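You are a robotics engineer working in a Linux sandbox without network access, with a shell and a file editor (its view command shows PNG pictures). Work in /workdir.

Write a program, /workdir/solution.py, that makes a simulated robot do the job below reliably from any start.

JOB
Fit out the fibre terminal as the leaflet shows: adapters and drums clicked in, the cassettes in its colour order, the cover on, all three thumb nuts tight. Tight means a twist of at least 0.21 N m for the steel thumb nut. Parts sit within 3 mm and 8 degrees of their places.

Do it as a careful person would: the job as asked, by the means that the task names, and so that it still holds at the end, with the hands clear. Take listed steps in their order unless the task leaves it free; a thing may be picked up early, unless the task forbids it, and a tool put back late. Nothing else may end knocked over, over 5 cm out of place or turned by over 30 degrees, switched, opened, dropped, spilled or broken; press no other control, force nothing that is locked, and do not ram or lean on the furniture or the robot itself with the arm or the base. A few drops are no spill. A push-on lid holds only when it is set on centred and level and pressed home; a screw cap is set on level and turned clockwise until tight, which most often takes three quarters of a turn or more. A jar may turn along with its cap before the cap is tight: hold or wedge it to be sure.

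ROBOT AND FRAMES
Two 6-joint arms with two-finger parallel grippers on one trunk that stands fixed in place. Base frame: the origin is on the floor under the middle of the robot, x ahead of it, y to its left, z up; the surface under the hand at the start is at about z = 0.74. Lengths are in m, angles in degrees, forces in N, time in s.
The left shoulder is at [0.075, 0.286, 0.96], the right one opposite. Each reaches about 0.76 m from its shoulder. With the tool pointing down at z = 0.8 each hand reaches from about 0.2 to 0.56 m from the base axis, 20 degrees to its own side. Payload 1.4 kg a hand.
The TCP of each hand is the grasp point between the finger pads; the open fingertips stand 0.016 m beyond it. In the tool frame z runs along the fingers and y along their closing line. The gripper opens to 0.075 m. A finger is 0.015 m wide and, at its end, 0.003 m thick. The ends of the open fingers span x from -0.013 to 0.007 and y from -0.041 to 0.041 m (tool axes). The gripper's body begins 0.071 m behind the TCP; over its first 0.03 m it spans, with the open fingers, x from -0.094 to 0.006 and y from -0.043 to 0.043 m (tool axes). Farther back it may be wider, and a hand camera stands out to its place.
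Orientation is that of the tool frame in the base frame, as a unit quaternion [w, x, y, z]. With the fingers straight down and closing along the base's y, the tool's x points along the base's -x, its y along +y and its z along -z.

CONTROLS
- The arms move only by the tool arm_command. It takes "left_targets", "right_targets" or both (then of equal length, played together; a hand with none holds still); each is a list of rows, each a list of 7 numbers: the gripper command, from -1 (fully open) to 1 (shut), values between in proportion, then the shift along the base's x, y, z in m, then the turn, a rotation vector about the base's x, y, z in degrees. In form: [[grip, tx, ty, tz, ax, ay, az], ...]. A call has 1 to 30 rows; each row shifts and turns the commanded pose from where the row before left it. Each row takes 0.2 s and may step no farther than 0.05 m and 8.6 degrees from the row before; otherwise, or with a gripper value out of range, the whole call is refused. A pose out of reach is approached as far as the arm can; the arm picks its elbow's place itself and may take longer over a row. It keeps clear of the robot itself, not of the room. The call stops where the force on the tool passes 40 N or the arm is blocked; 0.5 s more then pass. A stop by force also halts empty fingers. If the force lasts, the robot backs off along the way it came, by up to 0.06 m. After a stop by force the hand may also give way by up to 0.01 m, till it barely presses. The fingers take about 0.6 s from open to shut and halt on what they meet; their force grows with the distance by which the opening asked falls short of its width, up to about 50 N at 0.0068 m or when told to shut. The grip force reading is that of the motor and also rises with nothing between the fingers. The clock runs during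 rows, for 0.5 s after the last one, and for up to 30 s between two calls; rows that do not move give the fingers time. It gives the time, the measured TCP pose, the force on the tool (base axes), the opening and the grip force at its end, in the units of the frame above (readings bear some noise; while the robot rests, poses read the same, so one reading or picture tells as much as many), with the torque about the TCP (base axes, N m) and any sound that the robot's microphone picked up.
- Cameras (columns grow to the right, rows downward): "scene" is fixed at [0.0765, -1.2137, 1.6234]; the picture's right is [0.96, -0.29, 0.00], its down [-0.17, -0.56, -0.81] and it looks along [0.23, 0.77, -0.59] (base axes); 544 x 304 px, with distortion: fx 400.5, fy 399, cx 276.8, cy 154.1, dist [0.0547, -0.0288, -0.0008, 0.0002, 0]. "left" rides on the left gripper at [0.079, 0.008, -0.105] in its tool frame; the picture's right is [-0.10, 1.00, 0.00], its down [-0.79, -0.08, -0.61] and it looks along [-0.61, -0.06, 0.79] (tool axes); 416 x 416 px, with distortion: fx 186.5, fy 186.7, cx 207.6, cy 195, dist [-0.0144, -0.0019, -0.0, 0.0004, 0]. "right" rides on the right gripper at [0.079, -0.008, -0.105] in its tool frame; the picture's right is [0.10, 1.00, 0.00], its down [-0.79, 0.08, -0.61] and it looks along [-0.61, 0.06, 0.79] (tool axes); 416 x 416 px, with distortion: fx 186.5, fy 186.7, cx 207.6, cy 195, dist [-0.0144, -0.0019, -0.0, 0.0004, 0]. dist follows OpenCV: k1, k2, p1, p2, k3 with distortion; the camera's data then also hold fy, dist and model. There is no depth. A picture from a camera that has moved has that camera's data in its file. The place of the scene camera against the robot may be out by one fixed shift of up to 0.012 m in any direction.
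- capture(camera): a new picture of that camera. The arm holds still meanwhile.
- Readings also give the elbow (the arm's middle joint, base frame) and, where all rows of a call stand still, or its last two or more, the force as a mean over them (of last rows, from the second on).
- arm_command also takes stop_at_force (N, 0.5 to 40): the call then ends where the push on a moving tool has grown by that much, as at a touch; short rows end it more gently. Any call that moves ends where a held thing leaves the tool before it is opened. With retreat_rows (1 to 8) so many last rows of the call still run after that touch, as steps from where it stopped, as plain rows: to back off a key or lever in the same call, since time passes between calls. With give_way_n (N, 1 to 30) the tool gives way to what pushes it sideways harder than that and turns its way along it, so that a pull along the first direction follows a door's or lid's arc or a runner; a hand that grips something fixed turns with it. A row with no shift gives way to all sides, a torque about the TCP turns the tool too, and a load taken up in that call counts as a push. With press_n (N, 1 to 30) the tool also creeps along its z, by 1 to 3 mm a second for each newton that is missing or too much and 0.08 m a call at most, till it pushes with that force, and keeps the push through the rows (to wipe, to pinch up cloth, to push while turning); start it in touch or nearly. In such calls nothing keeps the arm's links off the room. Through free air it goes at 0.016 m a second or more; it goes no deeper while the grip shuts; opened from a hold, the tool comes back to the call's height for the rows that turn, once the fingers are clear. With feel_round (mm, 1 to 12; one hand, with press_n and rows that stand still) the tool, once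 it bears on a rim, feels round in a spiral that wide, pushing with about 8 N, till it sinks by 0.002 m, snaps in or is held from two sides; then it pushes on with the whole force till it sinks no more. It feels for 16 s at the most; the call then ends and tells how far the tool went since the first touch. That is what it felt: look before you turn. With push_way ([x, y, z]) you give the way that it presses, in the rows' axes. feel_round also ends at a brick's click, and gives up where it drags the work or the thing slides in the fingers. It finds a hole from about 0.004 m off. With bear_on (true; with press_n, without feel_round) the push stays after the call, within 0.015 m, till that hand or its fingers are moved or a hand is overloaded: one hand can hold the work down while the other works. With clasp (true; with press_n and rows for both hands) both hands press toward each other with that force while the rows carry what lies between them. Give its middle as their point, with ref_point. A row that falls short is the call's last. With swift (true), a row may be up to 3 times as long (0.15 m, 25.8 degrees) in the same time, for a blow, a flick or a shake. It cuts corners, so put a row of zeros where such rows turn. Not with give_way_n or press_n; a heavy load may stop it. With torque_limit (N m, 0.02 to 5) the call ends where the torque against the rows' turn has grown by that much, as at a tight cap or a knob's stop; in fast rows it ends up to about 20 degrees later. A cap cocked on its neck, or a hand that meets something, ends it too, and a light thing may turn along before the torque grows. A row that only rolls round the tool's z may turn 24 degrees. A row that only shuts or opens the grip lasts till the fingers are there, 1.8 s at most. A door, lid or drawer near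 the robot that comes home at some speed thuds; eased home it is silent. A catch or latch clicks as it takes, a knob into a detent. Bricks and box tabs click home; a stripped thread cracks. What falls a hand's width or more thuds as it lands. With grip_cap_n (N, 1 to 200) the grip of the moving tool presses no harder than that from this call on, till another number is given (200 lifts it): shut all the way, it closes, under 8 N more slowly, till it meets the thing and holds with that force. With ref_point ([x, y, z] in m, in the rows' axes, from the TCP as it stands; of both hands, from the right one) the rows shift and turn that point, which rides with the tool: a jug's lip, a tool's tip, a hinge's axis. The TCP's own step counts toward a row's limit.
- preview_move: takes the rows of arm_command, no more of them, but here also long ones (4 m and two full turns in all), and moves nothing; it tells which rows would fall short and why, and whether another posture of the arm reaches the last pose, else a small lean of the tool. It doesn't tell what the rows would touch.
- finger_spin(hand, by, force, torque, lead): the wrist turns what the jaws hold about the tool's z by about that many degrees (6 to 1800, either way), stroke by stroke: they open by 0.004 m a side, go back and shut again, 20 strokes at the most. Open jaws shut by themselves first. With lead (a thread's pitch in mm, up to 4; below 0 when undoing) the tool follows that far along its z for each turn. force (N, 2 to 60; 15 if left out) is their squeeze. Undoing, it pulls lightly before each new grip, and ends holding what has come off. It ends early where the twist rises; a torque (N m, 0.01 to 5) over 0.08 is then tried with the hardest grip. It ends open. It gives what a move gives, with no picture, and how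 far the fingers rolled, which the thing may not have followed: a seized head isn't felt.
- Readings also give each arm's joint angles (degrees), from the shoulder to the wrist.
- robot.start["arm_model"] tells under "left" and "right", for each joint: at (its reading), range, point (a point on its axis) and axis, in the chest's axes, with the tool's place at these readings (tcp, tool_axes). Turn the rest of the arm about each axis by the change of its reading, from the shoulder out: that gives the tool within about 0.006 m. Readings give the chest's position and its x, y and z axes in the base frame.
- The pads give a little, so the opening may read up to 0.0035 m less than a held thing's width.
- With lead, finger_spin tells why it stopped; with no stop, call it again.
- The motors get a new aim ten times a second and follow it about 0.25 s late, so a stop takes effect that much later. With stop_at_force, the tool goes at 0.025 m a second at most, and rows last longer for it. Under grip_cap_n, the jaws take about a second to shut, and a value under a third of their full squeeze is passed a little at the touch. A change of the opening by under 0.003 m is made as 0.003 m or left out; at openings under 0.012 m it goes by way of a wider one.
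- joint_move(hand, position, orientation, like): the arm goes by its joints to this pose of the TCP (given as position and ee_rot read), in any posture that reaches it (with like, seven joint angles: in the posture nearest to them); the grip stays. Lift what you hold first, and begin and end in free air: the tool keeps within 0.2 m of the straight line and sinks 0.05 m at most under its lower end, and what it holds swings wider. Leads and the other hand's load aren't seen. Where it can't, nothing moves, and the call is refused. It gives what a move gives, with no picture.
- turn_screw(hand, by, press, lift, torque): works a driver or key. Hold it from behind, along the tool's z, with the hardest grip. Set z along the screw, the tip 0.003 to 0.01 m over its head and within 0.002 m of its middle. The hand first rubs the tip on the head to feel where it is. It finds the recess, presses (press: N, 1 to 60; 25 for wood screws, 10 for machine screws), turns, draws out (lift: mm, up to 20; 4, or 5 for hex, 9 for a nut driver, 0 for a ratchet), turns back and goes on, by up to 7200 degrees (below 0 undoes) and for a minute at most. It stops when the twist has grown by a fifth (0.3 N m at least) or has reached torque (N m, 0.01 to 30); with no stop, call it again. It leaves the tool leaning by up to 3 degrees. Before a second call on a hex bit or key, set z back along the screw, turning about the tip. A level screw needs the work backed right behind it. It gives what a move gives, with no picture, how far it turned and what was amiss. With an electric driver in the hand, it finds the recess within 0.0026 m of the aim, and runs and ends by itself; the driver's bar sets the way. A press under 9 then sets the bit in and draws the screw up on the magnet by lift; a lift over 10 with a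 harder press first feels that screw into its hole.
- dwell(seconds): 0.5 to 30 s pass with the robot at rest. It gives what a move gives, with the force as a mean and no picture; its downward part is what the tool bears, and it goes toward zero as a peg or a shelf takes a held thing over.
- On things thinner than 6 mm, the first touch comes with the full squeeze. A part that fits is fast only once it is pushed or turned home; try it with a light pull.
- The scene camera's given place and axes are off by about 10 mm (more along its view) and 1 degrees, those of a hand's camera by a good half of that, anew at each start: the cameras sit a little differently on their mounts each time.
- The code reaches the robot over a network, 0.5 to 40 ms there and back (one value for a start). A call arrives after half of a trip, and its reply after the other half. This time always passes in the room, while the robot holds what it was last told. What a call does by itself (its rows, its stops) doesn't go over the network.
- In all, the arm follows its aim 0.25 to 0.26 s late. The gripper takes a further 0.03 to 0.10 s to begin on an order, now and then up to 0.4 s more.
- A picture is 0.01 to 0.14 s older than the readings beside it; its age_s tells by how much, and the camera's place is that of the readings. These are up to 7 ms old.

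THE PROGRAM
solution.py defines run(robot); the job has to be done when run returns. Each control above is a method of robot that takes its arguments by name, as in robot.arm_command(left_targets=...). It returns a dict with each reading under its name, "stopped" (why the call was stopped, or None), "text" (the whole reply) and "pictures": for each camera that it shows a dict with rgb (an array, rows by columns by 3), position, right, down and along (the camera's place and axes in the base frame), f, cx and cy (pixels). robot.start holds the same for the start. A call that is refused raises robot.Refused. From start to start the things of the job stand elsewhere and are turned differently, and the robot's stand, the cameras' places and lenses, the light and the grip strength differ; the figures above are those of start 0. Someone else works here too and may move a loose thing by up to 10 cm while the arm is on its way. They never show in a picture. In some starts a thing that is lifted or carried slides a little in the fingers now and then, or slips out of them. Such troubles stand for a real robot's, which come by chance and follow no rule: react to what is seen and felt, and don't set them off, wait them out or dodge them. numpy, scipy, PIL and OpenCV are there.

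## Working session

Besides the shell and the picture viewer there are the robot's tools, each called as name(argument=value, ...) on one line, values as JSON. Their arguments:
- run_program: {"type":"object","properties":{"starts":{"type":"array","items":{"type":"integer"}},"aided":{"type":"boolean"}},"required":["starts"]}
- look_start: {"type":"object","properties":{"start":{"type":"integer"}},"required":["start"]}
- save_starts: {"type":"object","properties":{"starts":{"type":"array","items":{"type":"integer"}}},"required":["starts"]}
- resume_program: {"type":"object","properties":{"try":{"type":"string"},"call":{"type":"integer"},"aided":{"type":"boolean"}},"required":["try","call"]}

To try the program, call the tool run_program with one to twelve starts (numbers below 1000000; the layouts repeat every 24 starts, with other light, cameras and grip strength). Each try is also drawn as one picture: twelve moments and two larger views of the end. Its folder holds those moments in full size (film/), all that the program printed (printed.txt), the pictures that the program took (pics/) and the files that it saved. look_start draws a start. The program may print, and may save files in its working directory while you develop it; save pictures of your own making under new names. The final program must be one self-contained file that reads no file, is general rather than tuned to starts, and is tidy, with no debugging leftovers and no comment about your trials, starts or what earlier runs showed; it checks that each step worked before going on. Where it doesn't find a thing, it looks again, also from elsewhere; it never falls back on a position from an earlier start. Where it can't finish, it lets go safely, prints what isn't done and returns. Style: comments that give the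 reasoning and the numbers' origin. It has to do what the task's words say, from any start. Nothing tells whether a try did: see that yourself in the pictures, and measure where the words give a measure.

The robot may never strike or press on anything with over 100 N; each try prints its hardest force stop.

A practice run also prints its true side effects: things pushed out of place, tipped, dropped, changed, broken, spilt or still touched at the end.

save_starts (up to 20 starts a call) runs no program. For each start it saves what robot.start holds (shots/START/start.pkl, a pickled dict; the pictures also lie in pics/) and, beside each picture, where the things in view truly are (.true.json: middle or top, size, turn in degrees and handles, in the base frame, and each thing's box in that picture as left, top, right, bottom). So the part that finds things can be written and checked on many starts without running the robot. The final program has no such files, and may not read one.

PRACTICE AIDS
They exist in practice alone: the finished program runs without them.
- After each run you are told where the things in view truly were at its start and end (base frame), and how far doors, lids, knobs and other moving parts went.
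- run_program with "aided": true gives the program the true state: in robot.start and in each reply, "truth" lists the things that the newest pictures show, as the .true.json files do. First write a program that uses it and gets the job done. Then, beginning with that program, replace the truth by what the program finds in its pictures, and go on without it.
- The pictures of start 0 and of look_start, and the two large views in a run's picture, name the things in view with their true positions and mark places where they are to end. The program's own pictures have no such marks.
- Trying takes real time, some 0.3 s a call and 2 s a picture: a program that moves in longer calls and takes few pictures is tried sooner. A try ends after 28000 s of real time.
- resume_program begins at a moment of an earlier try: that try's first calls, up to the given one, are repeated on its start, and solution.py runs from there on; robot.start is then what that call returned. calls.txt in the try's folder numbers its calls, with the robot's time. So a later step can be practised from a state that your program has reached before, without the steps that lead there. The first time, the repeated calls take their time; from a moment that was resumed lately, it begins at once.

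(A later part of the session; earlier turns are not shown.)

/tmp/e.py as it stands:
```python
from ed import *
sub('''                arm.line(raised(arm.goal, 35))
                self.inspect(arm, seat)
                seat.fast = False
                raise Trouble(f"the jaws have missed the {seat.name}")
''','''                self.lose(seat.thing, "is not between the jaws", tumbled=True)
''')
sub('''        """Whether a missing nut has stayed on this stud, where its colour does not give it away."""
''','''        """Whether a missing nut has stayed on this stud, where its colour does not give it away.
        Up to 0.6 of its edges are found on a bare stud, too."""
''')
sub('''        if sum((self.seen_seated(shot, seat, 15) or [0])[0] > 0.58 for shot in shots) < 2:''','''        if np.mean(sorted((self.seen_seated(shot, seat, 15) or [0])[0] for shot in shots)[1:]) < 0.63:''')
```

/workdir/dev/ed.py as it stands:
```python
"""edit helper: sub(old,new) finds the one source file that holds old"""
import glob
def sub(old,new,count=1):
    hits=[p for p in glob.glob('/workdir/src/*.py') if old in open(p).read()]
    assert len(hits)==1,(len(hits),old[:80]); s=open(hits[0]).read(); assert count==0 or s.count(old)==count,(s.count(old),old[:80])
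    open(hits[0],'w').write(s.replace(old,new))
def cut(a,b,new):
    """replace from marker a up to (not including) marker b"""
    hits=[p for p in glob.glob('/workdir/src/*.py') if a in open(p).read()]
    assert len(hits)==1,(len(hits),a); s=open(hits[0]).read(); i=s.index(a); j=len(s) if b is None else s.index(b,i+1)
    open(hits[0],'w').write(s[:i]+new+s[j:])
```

run_program(starts=[362,363,364,366,369,370,372,374,378,379,380,383], aided=true)

```text
start 362: the program ran to its end; ended at 2594 s after 1663 calls; force stops 0; side effects: none; picture: runs/030_start362/film.png
truly, at the start (base frame, m): terminal housing middle [0.576, 0.001, 0.777], turned 3.0 degrees; splitter cartridge middle [0.484, 0.17, 0.746], turned 164.0 degrees; blue splice cassette middle [0.418, 0.478, 0.744], turned 24.0 degrees; orange splice cassette middle [0.578, 0.21, 0.744], turned -86.0 degrees; green splice cassette middle [0.706, 0.362, 0.744], turned -101.0 degrees; brown splice cassette middle [0.597, 0.4, 0.744], turned -63.0 degrees; desiccant capsule middle [0.415, -0.462, 0.755], turned 35.0 degrees; cable grommet middle [0.438, -0.326, 0.751], turned -125.0 degrees; cable grommet middle [0.508, -0.447, 0.751], turned 82.0 degrees; cable grommet middle [0.361, -0.212, 0.751], turned -90.0 degrees; clear cover middle [0.593, -0.269, 0.768], turned -86.0 degrees; single adapter middle [0.395, 0.183, 0.753], turned -90.0 degrees; twin adapter middle [0.467, 0.281, 0.745], turned -80.0 degrees; twin adapter middle [0.395, 0.249, 0.753], turned -87.0 degrees; twin adapter middle [0.395, 0.142, 0.753], turned -90.0 degrees; twin adapter middle [0.388, 0.079, 0.753], turned -109.0 degrees
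truly, at the end (base frame, m): terminal housing middle [0.53, 0.04, 0.777], turned -98.0 degrees; splitter cartridge middle [0.567, -0.028, 0.756], turned 81.0 degrees; blue splice cassette middle [0.584, 0.087, 0.748], turned -99.0 degrees; orange splice cassette middle [0.584, 0.087, 0.757], turned -99.0 degrees; green splice cassette middle [0.584, 0.087, 0.766], turned 82.0 degrees; brown splice cassette middle [0.585, 0.087, 0.775], turned -98.0 degrees; desiccant capsule middle [0.522, 0.042, 0.759], turned 39.0 degrees; cable grommet middle [0.417, -0.014, 0.763], turned -98.0 degrees; cable grommet middle [0.438, 0.124, 0.763], turned -98.0 degrees; cable grommet middle [0.428, 0.055, 0.763], turned -98.0 degrees; clear cover middle [0.529, 0.04, 0.802], turned 82.0 degrees; single adapter middle [0.486, 0.123, 0.763], turned 82.0 degrees; twin adapter middle [0.465, -0.021, 0.763], turned -99.0 degrees; twin adapter middle [0.471, 0.017, 0.763], turned 82.0 degrees; twin adapter middle [0.476, 0.055, 0.763], turned 82.0 degrees; twin adapter middle [0.482, 0.092, 0.763], turned 82.0 degrees
2594 []

start 363: the program ran to its end; ended at 2497 s after 1468 calls; force stops 0; side effects: none; picture: runs/030_start363/film.png
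truly, at the start (base frame, m): terminal housing middle [0.512, -0.018, 0.777], turned -86.0 degrees; splitter cartridge middle [0.424, 0.214, 0.746], turned 100.0 degrees; blue splice cassette middle [0.704, 0.18, 0.744], turned 94.0 degrees; orange splice cassette middle [0.618, 0.199, 0.744], turned 74.0 degrees; green splice cassette middle [0.517, 0.259, 0.744], turned -89.0 degrees; brown splice cassette middle [0.717, 0.404, 0.744], turned 58.0 degrees; desiccant capsule middle [0.5, -0.503, 0.755], turned -166.0 degrees; cable grommet middle [0.323, -0.388, 0.751], turned 11.0 degrees; cable grommet middle [0.351, -0.502, 0.751], turned -155.0 degrees; cable grommet middle [0.342, -0.34, 0.751], turned -130.0 degrees; clear cover middle [0.498, -0.307, 0.768], turned -89.0 degrees; single adapter middle [0.345, 0.133, 0.753], turned -90.0 degrees; twin adapter middle [0.337, 0.275, 0.749], turned -66.0 degrees; twin adapter middle [0.344, 0.185, 0.753], turned -100.0 degrees; twin adapter middle [0.345, 0.092, 0.753], turned -90.0 degrees; twin adapter middle [0.345, 0.041, 0.753], turned -90.0 degrees
truly, at the end (base frame, m): terminal housing middle [0.483, 0.013, 0.777], turned -85.0 degrees; splitter cartridge middle [0.535, -0.045, 0.756], turned -85.0 degrees; blue splice cassette middle [0.525, 0.071, 0.748], turned 95.0 degrees; orange splice cassette middle [0.525, 0.071, 0.757], turned 95.0 degrees; green splice cassette middle [0.525, 0.072, 0.766], turned -85.0 degrees; brown splice cassette middle [0.525, 0.072, 0.775], turned -84.0 degrees; desiccant capsule middle [0.475, 0.012, 0.759], turned -106.0 degrees; cable grommet middle [0.374, 0.073, 0.763], turned 95.0 degrees; cable grommet middle [0.386, -0.066, 0.763], turned -85.0 degrees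; cable grommet middle [0.38, 0.003, 0.763], turned -85.0 degrees; clear cover middle [0.483, 0.014, 0.802], turned 95.0 degrees; single adapter middle [0.421, 0.083, 0.763], turned -85.0 degrees; twin adapter middle [0.434, -0.062, 0.763], turned -85.0 degrees; twin adapter middle [0.431, -0.024, 0.763], turned -85.0 degrees; twin adapter middle [0.428, 0.014, 0.763], turned -85.0 degrees; twin adapter middle [0.424, 0.052, 0.763], turned -85.0 degrees
2496 []

start 364: the program ran to its end; ended at 2334 s after 1421 calls; force stops 0; side effects: none; picture: runs/030_start364/film.png
truly, at the start (base frame, m): terminal housing middle [0.529, -0.012, 0.777], turned -90.0 degrees; splitter cartridge middle [0.513, 0.28, 0.746], turned -53.0 degrees; blue splice cassette middle [0.372, 0.399, 0.744], turned 12.0 degrees; orange splice cassette middle [0.61, 0.215, 0.744], turned -82.0 degrees; green splice cassette middle [0.502, 0.185, 0.744], turned 178.0 degrees; brown splice cassette middle [0.646, 0.503, 0.744], turned 174.0 degrees; desiccant capsule middle [0.383, -0.309, 0.755], turned 19.0 degrees; cable grommet middle [0.326, -0.153, 0.751], turned -5.0 degrees; cable grommet middle [0.338, -0.195, 0.751], turned 39.0 degrees; cable grommet middle [0.398, -0.432, 0.751], turned -83.0 degrees; clear cover middle [0.586, -0.362, 0.768], turned 85.0 degrees; single adapter middle [0.341, 0.189, 0.753], turned -87.0 degrees; twin adapter middle [0.335, 0.322, 0.749], turned -76.0 degrees; twin adapter middle [0.413, 0.289, 0.745], turned -96.0 degrees; twin adapter middle [0.4, 0.223, 0.745], turned -94.0 degrees; twin adapter middle [0.348, 0.116, 0.753], turned -82.0 degrees
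truly, at the end (base frame, m): terminal housing middle [0.464, 0.022, 0.777], turned -88.0 degrees; splitter cartridge middle [0.513, -0.039, 0.756], turned -88.0 degrees; blue splice cassette middle [0.51, 0.079, 0.748], turned -88.0 degrees; orange splice cassette middle [0.51, 0.078, 0.757], turned -88.0 degrees; green splice cassette middle [0.51, 0.079, 0.766], turned 92.0 degrees; brown splice cassette middle [0.509, 0.078, 0.775], turned 92.0 degrees; desiccant capsule middle [0.456, 0.021, 0.759], turned 51.0 degrees; cable grommet middle [0.359, 0.088, 0.763], turned 92.0 degrees; cable grommet middle [0.361, 0.019, 0.763], turned 92.0 degrees; cable grommet middle [0.363, -0.051, 0.763], turned 92.0 degrees; clear cover middle [0.465, 0.023, 0.802], turned 92.0 degrees; single adapter middle [0.407, 0.096, 0.763], turned -88.0 degrees; twin adapter middle [0.411, -0.049, 0.763], turned 92.0 degrees; twin adapter middle [0.41, -0.011, 0.763], turned 91.0 degrees; twin adapter middle [0.409, 0.027, 0.763], turned -88.0 degrees; twin adapter middle [0.408, 0.065, 0.763], turned -89.0 degrees
2334 []

start 366: the program ran to its end; ended at 2352 s after 1419 calls; force stops 0; side effects: none; picture: runs/030_start366/film.png
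truly, at the start (base frame, m): terminal housing middle [0.575, 0.018, 0.777], turned -91.0 degrees; splitter cartridge middle [0.489, 0.228, 0.746], turned -82.0 degrees; blue splice cassette middle [0.388, 0.362, 0.744], turned 75.0 degrees; orange splice cassette middle [0.639, 0.221, 0.744], turned -154.0 degrees; green splice cassette middle [0.753, 0.394, 0.744], turned 103.0 degrees; brown splice cassette middle [0.632, 0.358, 0.744], turned 68.0 degrees; desiccant capsule middle [0.448, -0.344, 0.755], turned 82.0 degrees; cable grommet middle [0.357, -0.077, 0.751], turned -102.0 degrees; cable grommet middle [0.411, -0.185, 0.751], turned 25.0 degrees; cable grommet middle [0.355, -0.316, 0.751], turned -94.0 degrees; clear cover middle [0.605, -0.34, 0.768], turned -96.0 degrees; single adapter middle [0.395, 0.133, 0.753], turned -90.0 degrees; twin adapter middle [0.399, 0.263, 0.752], turned -87.0 degrees; twin adapter middle [0.403, 0.192, 0.753], turned -90.0 degrees; twin adapter middle [0.395, 0.092, 0.753], turned -90.0 degrees; twin adapter middle [0.426, -0.034, 0.745], turned -80.0 degrees
truly, at the end (base frame, m): 
2352 ['right drum', 'grommet 1', 'grommet 2', 'grommet 3', 'cover', 'left cover nut', 'right cover nut']

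start 369: the program ran to its end; ended at 3015 s after 2021 calls; force stops 0; side effects: ft cover on the floor; picture: runs/030_start369/film.png
truly, at the start (base frame, m): terminal housing middle [0.578, -0.007, 0.777], turned 90.0 degrees; splitter cartridge middle [0.475, 0.2, 0.746], turned -129.0 degrees; blue splice cassette middle [0.515, 0.482, 0.744], turned 72.0 degrees; orange splice cassette middle [0.679, 0.2, 0.744], turned -91.0 degrees; green splice cassette middle [0.591, 0.212, 0.744], turned -94.0 degrees; brown splice cassette middle [0.732, 0.406, 0.744], turned 110.0 degrees; desiccant capsule middle [0.359, -0.35, 0.755], turned -152.0 degrees; cable grommet middle [0.381, -0.431, 0.751], turned 33.0 degrees; cable grommet middle [0.406, -0.351, 0.751], turned 68.0 degrees; cable grommet middle [0.366, -0.172, 0.751], turned -139.0 degrees; clear cover middle [0.58, -0.376, 0.768], turned 72.0 degrees; single adapter middle [0.395, 0.133, 0.753], turned -90.0 degrees; twin adapter middle [0.394, 0.233, 0.753], turned -94.0 degrees; twin adapter middle [0.395, 0.178, 0.753], turned -90.0 degrees; twin adapter middle [0.395, 0.092, 0.753], turned -90.0 degrees; twin adapter middle [0.395, 0.041, 0.753], turned -90.0 degrees
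truly, at the end (base frame, m): terminal housing middle [0.488, -0.449, 0.777], turned -90.0 degrees; splitter cartridge middle [0.535, -0.511, 0.756], turned 90.0 degrees; blue splice cassette middle [0.535, -0.394, 0.748], turned -90.0 degrees; orange splice cassette middle [0.535, -0.394, 0.757], turned -90.0 degrees; green splice cassette middle [0.535, -0.394, 0.766], turned 89.0 degrees; brown splice cassette middle [0.536, -0.394, 0.775], turned -91.0 degrees; desiccant capsule middle [0.48, -0.449, 0.759], turned 57.0 degrees; cable grommet middle [0.385, -0.378, 0.763], turned -90.0 degrees; cable grommet middle [0.385, -0.448, 0.763], turned -90.0 degrees; cable grommet middle [0.384, -0.518, 0.763], turned -90.0 degrees; clear cover middle [0.407, -0.933, 0.028], turned -105.0 degrees; single adapter middle [0.433, -0.372, 0.763], turned 90.0 degrees; twin adapter middle [0.433, -0.518, 0.763], turned -90.0 degrees; twin adapter middle [0.433, -0.48, 0.763], turned 90.0 degrees; twin adapter middle [0.433, -0.442, 0.763], turned 90.0 degrees; twin adapter middle [0.433, -0.404, 0.763], turned 90.0 degrees
3014 ['cover', 'left cover nut', 'right cover nut']

start 370: the program ran to its end; ended at 2471 s after 1541 calls; force stops 0; side effects: none; picture: runs/030_start370/film.png
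truly, at the start (base frame, m): terminal housing middle [0.561, 0.003, 0.777], turned -85.0 degrees; splitter cartridge middle [0.416, 0.382, 0.746], turned -117.0 degrees; blue splice cassette middle [0.526, 0.429, 0.744], turned 105.0 degrees; orange splice cassette middle [0.641, 0.261, 0.744], turned -82.0 degrees; green splice cassette middle [0.527, 0.297, 0.744], turned 4.0 degrees; brown splice cassette middle [0.672, 0.464, 0.744], turned 49.0 degrees; desiccant capsule middle [0.368, 0.0, 0.755], turned -63.0 degrees; cable grommet middle [0.446, -0.362, 0.751], turned 148.0 degrees; cable grommet middle [0.382, -0.335, 0.751], turned -77.0 degrees; cable grommet middle [0.378, -0.174, 0.751], turned -124.0 degrees; clear cover middle [0.714, -0.321, 0.768], turned 178.0 degrees; single adapter middle [0.395, 0.183, 0.753], turned -90.0 degrees; twin adapter middle [0.396, 0.293, 0.753], turned -95.0 degrees; twin adapter middle [0.395, 0.228, 0.753], turned -90.0 degrees; twin adapter middle [0.395, 0.141, 0.753], turned -89.0 degrees; twin adapter middle [0.395, 0.057, 0.752], turned -92.0 degrees
truly, at the end (base frame, m): terminal housing middle [0.481, -0.084, 0.777], turned -49.0 degrees; splitter cartridge middle [0.557, -0.1, 0.756], turned 131.0 degrees; blue splice cassette middle [0.481, -0.012, 0.748], turned -49.0 degrees; orange splice cassette middle [0.481, -0.012, 0.757], turned 132.0 degrees; green splice cassette middle [0.481, -0.012, 0.766], turned -50.0 degrees; brown splice cassette middle [0.481, -0.011, 0.775], turned -49.0 degrees; desiccant capsule middle [0.475, -0.089, 0.759], turned -65.0 degrees; cable grommet middle [0.357, -0.099, 0.763], turned 131.0 degrees; cable grommet middle [0.449, -0.204, 0.763], turned -49.0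 degrees; cable grommet middle [0.404, -0.151, 0.763], turned 131.0 degrees; clear cover middle [0.482, -0.085, 0.802], turned 130.0 degrees; single adapter middle [0.39, -0.062, 0.763], turned -49.0 degrees; twin adapter middle [0.46, -0.144, 0.763], turned 131.0 degrees; twin adapter middle [0.435, -0.115, 0.763], turned -49.0 degrees; twin adapter middle [0.411, -0.086, 0.763], turned -49.0 degrees; twin adapter middle [0.485, -0.172, 0.763], turned 131.0 degrees
2471 []

start 372: the program ran to its end; ended at 2687 s after 1683 calls; force stops 0; side effects: none; picture: runs/030_start372/film.png
truly, at the start (base frame, m): terminal housing middle [0.572, 0.006, 0.777], turned -175.0 degrees; splitter cartridge middle [0.433, 0.335, 0.746], turned -87.0 degrees; blue splice cassette middle [0.457, 0.497, 0.744], turned 101.0 degrees; orange splice cassette middle [0.689, 0.227, 0.744], turned -104.0 degrees; green splice cassette middle [0.563, 0.235, 0.744], turned -114.0 degrees; brown splice cassette middle [0.801, 0.289, 0.744], turned 76.0 degrees; desiccant capsule middle [0.421, -0.239, 0.755], turned 62.0 degrees; cable grommet middle [0.627, -0.163, 0.751], turned 169.0 degrees; cable grommet middle [0.459, -0.201, 0.751], turned 180.0 degrees; cable grommet middle [0.362, -0.315, 0.751], turned 179.0 degrees; clear cover middle [0.6, -0.325, 0.768], turned -87.0 degrees; single adapter middle [0.394, 0.184, 0.753], turned -90.0 degrees; twin adapter middle [0.399, 0.232, 0.753], turned -98.0 degrees; twin adapter middle [0.456, 0.18, 0.745], turned -86.0 degrees; twin adapter middle [0.395, 0.092, 0.753], turned -90.0 degrees; twin adapter middle [0.395, 0.003, 0.75], turned -88.0 degrees
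truly, at the end (base frame, m): terminal housing middle [0.53, 0.026, 0.777], turned -95.0 degrees; splitter cartridge middle [0.572, -0.04, 0.756], turned -95.0 degrees; blue splice cassette middle [0.582, 0.078, 0.748], turned 85.0 degrees; orange splice cassette middle [0.582, 0.077, 0.757], turned -95.0 degrees; green splice cassette middle [0.582, 0.078, 0.766], turned 85.0 degrees; brown splice cassette middle [0.581, 0.077, 0.775], turned 85.0 degrees; desiccant capsule middle [0.523, 0.027, 0.759], turned 116.0 degrees; cable grommet middle [0.427, 0.036, 0.763], turned 85.0 degrees; cable grommet middle [0.421, -0.034, 0.763], turned -95.0 degrees; cable grommet middle [0.434, 0.105, 0.763], turned -95.0 degrees; clear cover middle [0.531, 0.025, 0.802], turned 85.0 degrees; single adapter middle [0.482, 0.107, 0.763], turned 86.0 degrees; twin adapter middle [0.48, 0.076, 0.763], turned 85.0 degrees; twin adapter middle [0.473, 0.0, 0.763], turned 85.0 degrees; twin adapter middle [0.476, 0.038, 0.763], turned 85.0 degrees; twin adapter middle [0.469, -0.038, 0.763], turned 85.0 degrees
2687 []

start 374: the program ran to its end; ended at 2814 s after 1741 calls; force stops 0; side effects: none; picture: runs/030_start374/film.png
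truly, at the start (base frame, m): terminal housing middle [0.524, 0.015, 0.777], turned -84.0 degrees; splitter cartridge middle [0.483, 0.343, 0.746], turned 84.0 degrees; blue splice cassette middle [0.622, 0.451, 0.744], turned 16.0 degrees; orange splice cassette middle [0.61, 0.217, 0.744], turned 0.0 degrees; green splice cassette middle [0.467, 0.233, 0.744], turned 172.0 degrees; brown splice cassette middle [0.775, 0.329, 0.744], turned 89.0 degrees; desiccant capsule middle [0.346, -0.234, 0.755], turned -97.0 degrees; cable grommet middle [0.301, -0.165, 0.751], turned -7.0 degrees; cable grommet middle [0.647, -0.156, 0.751], turned -166.0 degrees; cable grommet middle [0.363, -0.329, 0.751], turned 78.0 degrees; clear cover middle [0.539, -0.408, 0.768], turned 78.0 degrees; single adapter middle [0.342, 0.134, 0.753], turned -90.0 degrees; twin adapter middle [0.338, 0.232, 0.753], turned -88.0 degrees; twin adapter middle [0.345, 0.178, 0.753], turned -90.0 degrees; twin adapter middle [0.345, 0.092, 0.753], turned -90.0 degrees; twin adapter middle [0.358, -0.045, 0.745], turned -117.0 degrees
truly, at the end (base frame, m): terminal housing middle [0.46, 0.027, 0.777], turned -90.0 degrees; splitter cartridge middle [0.507, -0.035, 0.756], turned 90.0 degrees; blue splice cassette middle [0.506, 0.083, 0.748], turned -90.0 degrees; orange splice cassette middle [0.506, 0.083, 0.757], turned -90.0 degrees; green splice cassette middle [0.506, 0.083, 0.766], turned 90.0 degrees; brown splice cassette middle [0.506, 0.083, 0.775], turned -90.0 degrees; desiccant capsule middle [0.452, 0.027, 0.759], turned -114.0 degrees; cable grommet middle [0.357, -0.043, 0.763], turned 90.0 degrees; cable grommet middle [0.357, 0.097, 0.763], turned -90.0 degrees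; cable grommet middle [0.357, 0.027, 0.763], turned 90.0 degrees; clear cover middle [0.46, 0.028, 0.802], turned -89.0 degrees; single adapter middle [0.404, 0.103, 0.763], turned 90.0 degrees; twin adapter middle [0.405, 0.071, 0.763], turned -90.0 degrees; twin adapter middle [0.405, 0.033, 0.763], turned -90.0 degrees; twin adapter middle [0.405, -0.043, 0.763], turned -90.0 degrees; twin adapter middle [0.405, -0.005, 0.763], turned -89.0 degrees
2814 []

start 378: the program ran to its end; ended at 2524 s after 1559 calls; force stops 0; side effects: none; picture: runs/030_start378/film.png
truly, at the start (base frame, m): terminal housing middle [0.455, -0.113, 0.777], turned -92.0 degrees; splitter cartridge middle [0.475, 0.079, 0.746], turned 89.0 degrees; blue splice cassette middle [0.481, 0.344, 0.744], turned -146.0 degrees; orange splice cassette middle [0.564, 0.12, 0.744], turned -86.0 degrees; green splice cassette middle [0.337, 0.289, 0.744], turned 41.0 degrees; brown splice cassette middle [0.666, 0.355, 0.744], turned 107.0 degrees; desiccant capsule middle [0.289, -0.601, 0.755], turned 73.0 degrees; cable grommet middle [0.317, -0.528, 0.751], turned 67.0 degrees; cable grommet middle [0.436, -0.272, 0.751], turned 176.0 degrees; cable grommet middle [0.308, -0.459, 0.751], turned 52.0 degrees; clear cover middle [0.493, -0.489, 0.768], turned -2.0 degrees; single adapter middle [0.298, 0.065, 0.753], turned -91.0 degrees; twin adapter middle [0.286, 0.17, 0.75], turned -83.0 degrees; twin adapter middle [0.385, 0.073, 0.745], turned -83.0 degrees; twin adapter middle [0.295, -0.008, 0.753], turned -90.0 degrees; twin adapter middle [0.299, -0.072, 0.753], turned -90.0 degrees
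truly, at the end (base frame, m): terminal housing middle [0.438, -0.119, 0.777], turned -98.0 degrees; splitter cartridge middle [0.476, -0.187, 0.756], turned -98.0 degrees; blue splice cassette middle [0.493, -0.071, 0.748], turned 82.0 degrees; orange splice cassette middle [0.493, -0.07, 0.757], turned -98.0 degrees; green splice cassette middle [0.493, -0.071, 0.766], turned 82.0 degrees; brown splice cassette middle [0.492, -0.071, 0.775], turned 82.0 degrees; desiccant capsule middle [0.43, -0.118, 0.759], turned 123.0 degrees; cable grommet middle [0.346, -0.035, 0.763], turned -98.0 degrees; cable grommet middle [0.326, -0.174, 0.763], turned -98.0 degrees; cable grommet middle [0.336, -0.104, 0.763], turned 82.0 degrees; clear cover middle [0.437, -0.118, 0.802], turned 82.0 degrees; single adapter middle [0.394, -0.036, 0.763], turned -98.0 degrees; twin adapter middle [0.374, -0.18, 0.763], turned 82.0 degrees; twin adapter middle [0.384, -0.105, 0.763], turned -98.0 degrees; twin adapter middle [0.39, -0.067, 0.763], turned -98.0 degrees; twin adapter middle [0.379, -0.143, 0.763], turned -98.0 degrees
2524 []

start 379: the program ran to its end; ended at 2478 s after 1477 calls; force stops 0; side effects: none; picture: runs/030_start379/film.png
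truly, at the start (base frame, m): terminal housing middle [0.525, 0.045, 0.777], turned -89.0 degrees; splitter cartridge middle [0.423, 0.239, 0.746], turned 114.0 degrees; blue splice cassette middle [0.521, 0.457, 0.744], turned 72.0 degrees; orange splice cassette middle [0.615, 0.249, 0.744], turned -98.0 degrees; green splice cassette middle [0.52, 0.274, 0.744], turned -87.0 degrees; brown splice cassette middle [0.765, 0.438, 0.744], turned -168.0 degrees; desiccant capsule middle [0.379, -0.391, 0.755], turned -14.0 degrees; cable grommet middle [0.315, -0.319, 0.751], turned -93.0 degrees; cable grommet middle [0.332, -0.365, 0.751], turned 162.0 degrees; cable grommet middle [0.51, -0.46, 0.751], turned 34.0 degrees; clear cover middle [0.555, -0.26, 0.768], turned -92.0 degrees; single adapter middle [0.345, 0.183, 0.753], turned -90.0 degrees; twin adapter middle [0.335, 0.33, 0.745], turned -76.0 degrees; twin adapter middle [0.345, 0.235, 0.753], turned -92.0 degrees; twin adapter middle [0.345, 0.142, 0.753], turned -90.0 degrees; twin adapter middle [0.343, 0.079, 0.753], turned -93.0 degrees
truly, at the end (base frame, m): terminal housing middle [0.467, 0.036, 0.777], turned -88.0 degrees; splitter cartridge middle [0.517, -0.025, 0.756], turned 92.0 degrees; blue splice cassette middle [0.513, 0.092, 0.748], turned -88.0 degrees; orange splice cassette middle [0.513, 0.093, 0.757], turned 92.0 degrees; green splice cassette middle [0.512, 0.092, 0.766], turned 92.0 degrees; brown splice cassette middle [0.513, 0.092, 0.775], turned 92.0 degrees; desiccant capsule middle [0.459, 0.035, 0.759], turned 27.0 degrees; cable grommet middle [0.362, 0.102, 0.763], turned 92.0 degrees; cable grommet middle [0.365, 0.032, 0.763], turned -88.0 degrees; cable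 grommet middle [0.367, -0.038, 0.763], turned 92.0 degrees; clear cover middle [0.468, 0.037, 0.802], turned -88.0 degrees; single adapter middle [0.41, 0.11, 0.763], turned -88.0 degrees; twin adapter middle [0.415, -0.036, 0.763], turned -88.0 degrees; twin adapter middle [0.414, 0.002, 0.763], turned -88.0 degrees; twin adapter middle [0.412, 0.04, 0.763], turned -88.0 degrees; twin adapter middle [0.411, 0.078, 0.763], turned -88.0 degrees
2478 []

start 380: the program ran to its end; ended at 2379 s after 1447 calls; force stops 0; side effects: none; picture: runs/030_start380/film.png
truly, at the start (base frame, m): terminal housing middle [0.493, -0.041, 0.777], turned -100.0 degrees; splitter cartridge middle [0.388, 0.214, 0.746], turned -95.0 degrees; blue splice cassette middle [0.28, 0.341, 0.744], turned 97.0 degrees; orange splice cassette middle [0.43, 0.469, 0.744], turned 36.0 degrees; green splice cassette middle [0.501, 0.177, 0.744], turned 35.0 degrees; brown splice cassette middle [0.731, 0.32, 0.744], turned 86.0 degrees; desiccant capsule middle [0.286, -0.127, 0.755], turned 94.0 degrees; cable grommet middle [0.258, -0.314, 0.751], turned 58.0 degrees; cable grommet middle [0.314, -0.029, 0.751], turned 136.0 degrees; cable grommet middle [0.39, -0.222, 0.751], turned 120.0 degrees; clear cover middle [0.554, -0.394, 0.768], turned 94.0 degrees; single adapter middle [0.297, 0.139, 0.753], turned -93.0 degrees; twin adapter middle [0.29, 0.246, 0.753], turned -91.0 degrees; twin adapter middle [0.3, 0.192, 0.753], turned -89.0 degrees; twin adapter middle [0.295, 0.092, 0.753], turned -90.0 degrees; twin adapter middle [0.295, 0.026, 0.753], turned -92.0 degrees
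truly, at the end (base frame, m): terminal housing middle [0.452, 0.026, 0.777], turned -79.0 degrees; splitter cartridge middle [0.51, -0.026, 0.756], turned -79.0 degrees; blue splice cassette middle [0.488, 0.089, 0.748], turned 102.0 degrees; orange splice cassette middle [0.488, 0.089, 0.757], turned -79.0 degrees; green splice cassette middle [0.488, 0.089, 0.766], turned 101.0 degrees; brown splice cassette middle [0.487, 0.088, 0.775], turned 101.0 degrees; desiccant capsule middle [0.445, 0.024, 0.759], turned 177.0 degrees; cable grommet middle [0.365, -0.062, 0.763], turned 101.0 degrees; cable grommet middle [0.338, 0.075, 0.763], turned 101.0 degrees; cable grommet middle [0.351, 0.006, 0.763], turned -79.0 degrees; clear cover middle [0.452, 0.026, 0.802], turned -78.0 degrees; single adapter middle [0.384, 0.09, 0.763], turned -79.0 degrees; twin adapter middle [0.412, -0.053, 0.763], turned -79.0 degrees; twin adapter middle [0.404, -0.016, 0.763], turned -79.0 degrees; twin adapter middle [0.397, 0.022, 0.763], turned -79.0 degrees; twin adapter middle [0.39, 0.059, 0.763], turned -79.0 degrees
2379 []

start 383: the program ran to its end; ended at 2194 s after 1384 calls; force stops 1, the hardest at 40 N; side effects: none; picture: runs/030_start383/film.png
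truly, at the start (base frame, m): terminal housing middle [0.593, 0.093, 0.777], turned -89.0 degrees; splitter cartridge middle [0.538, 0.303, 0.746], turned 105.0 degrees; blue splice cassette middle [0.598, 0.434, 0.744], turned -73.0 degrees; orange splice cassette middle [0.79, 0.291, 0.744], turned -73.0 degrees; green splice cassette middle [0.643, 0.305, 0.744], turned -108.0 degrees; brown splice cassette middle [0.624, 0.604, 0.744], turned -62.0 degrees; desiccant capsule middle [0.463, -0.392, 0.755], turned -110.0 degrees; cable grommet middle [0.733, 0.127, 0.751], turned -119.0 degrees; cable grommet middle [0.478, -0.167, 0.751], turned 44.0 degrees; cable grommet middle [0.487, -0.251, 0.751], turned -64.0 degrees; clear cover middle [0.646, -0.188, 0.768], turned -89.0 degrees; single adapter middle [0.445, 0.233, 0.753], turned -90.0 degrees; twin adapter middle [0.448, 0.343, 0.753], turned -102.0 degrees; twin adapter middle [0.447, 0.288, 0.753], turned -88.0 degrees; twin adapter middle [0.445, 0.192, 0.753], turned -90.0 degrees; twin adapter middle [0.447, 0.104, 0.751], turned -92.0 degrees
truly, at the end (base frame, m): 
2194 ['stack nut', 'capsule', 'left drum', 'right drum', 'grommet 1', 'grommet 2', 'grommet 3', 'cover', 'left cover nut', 'right cover nut']
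```

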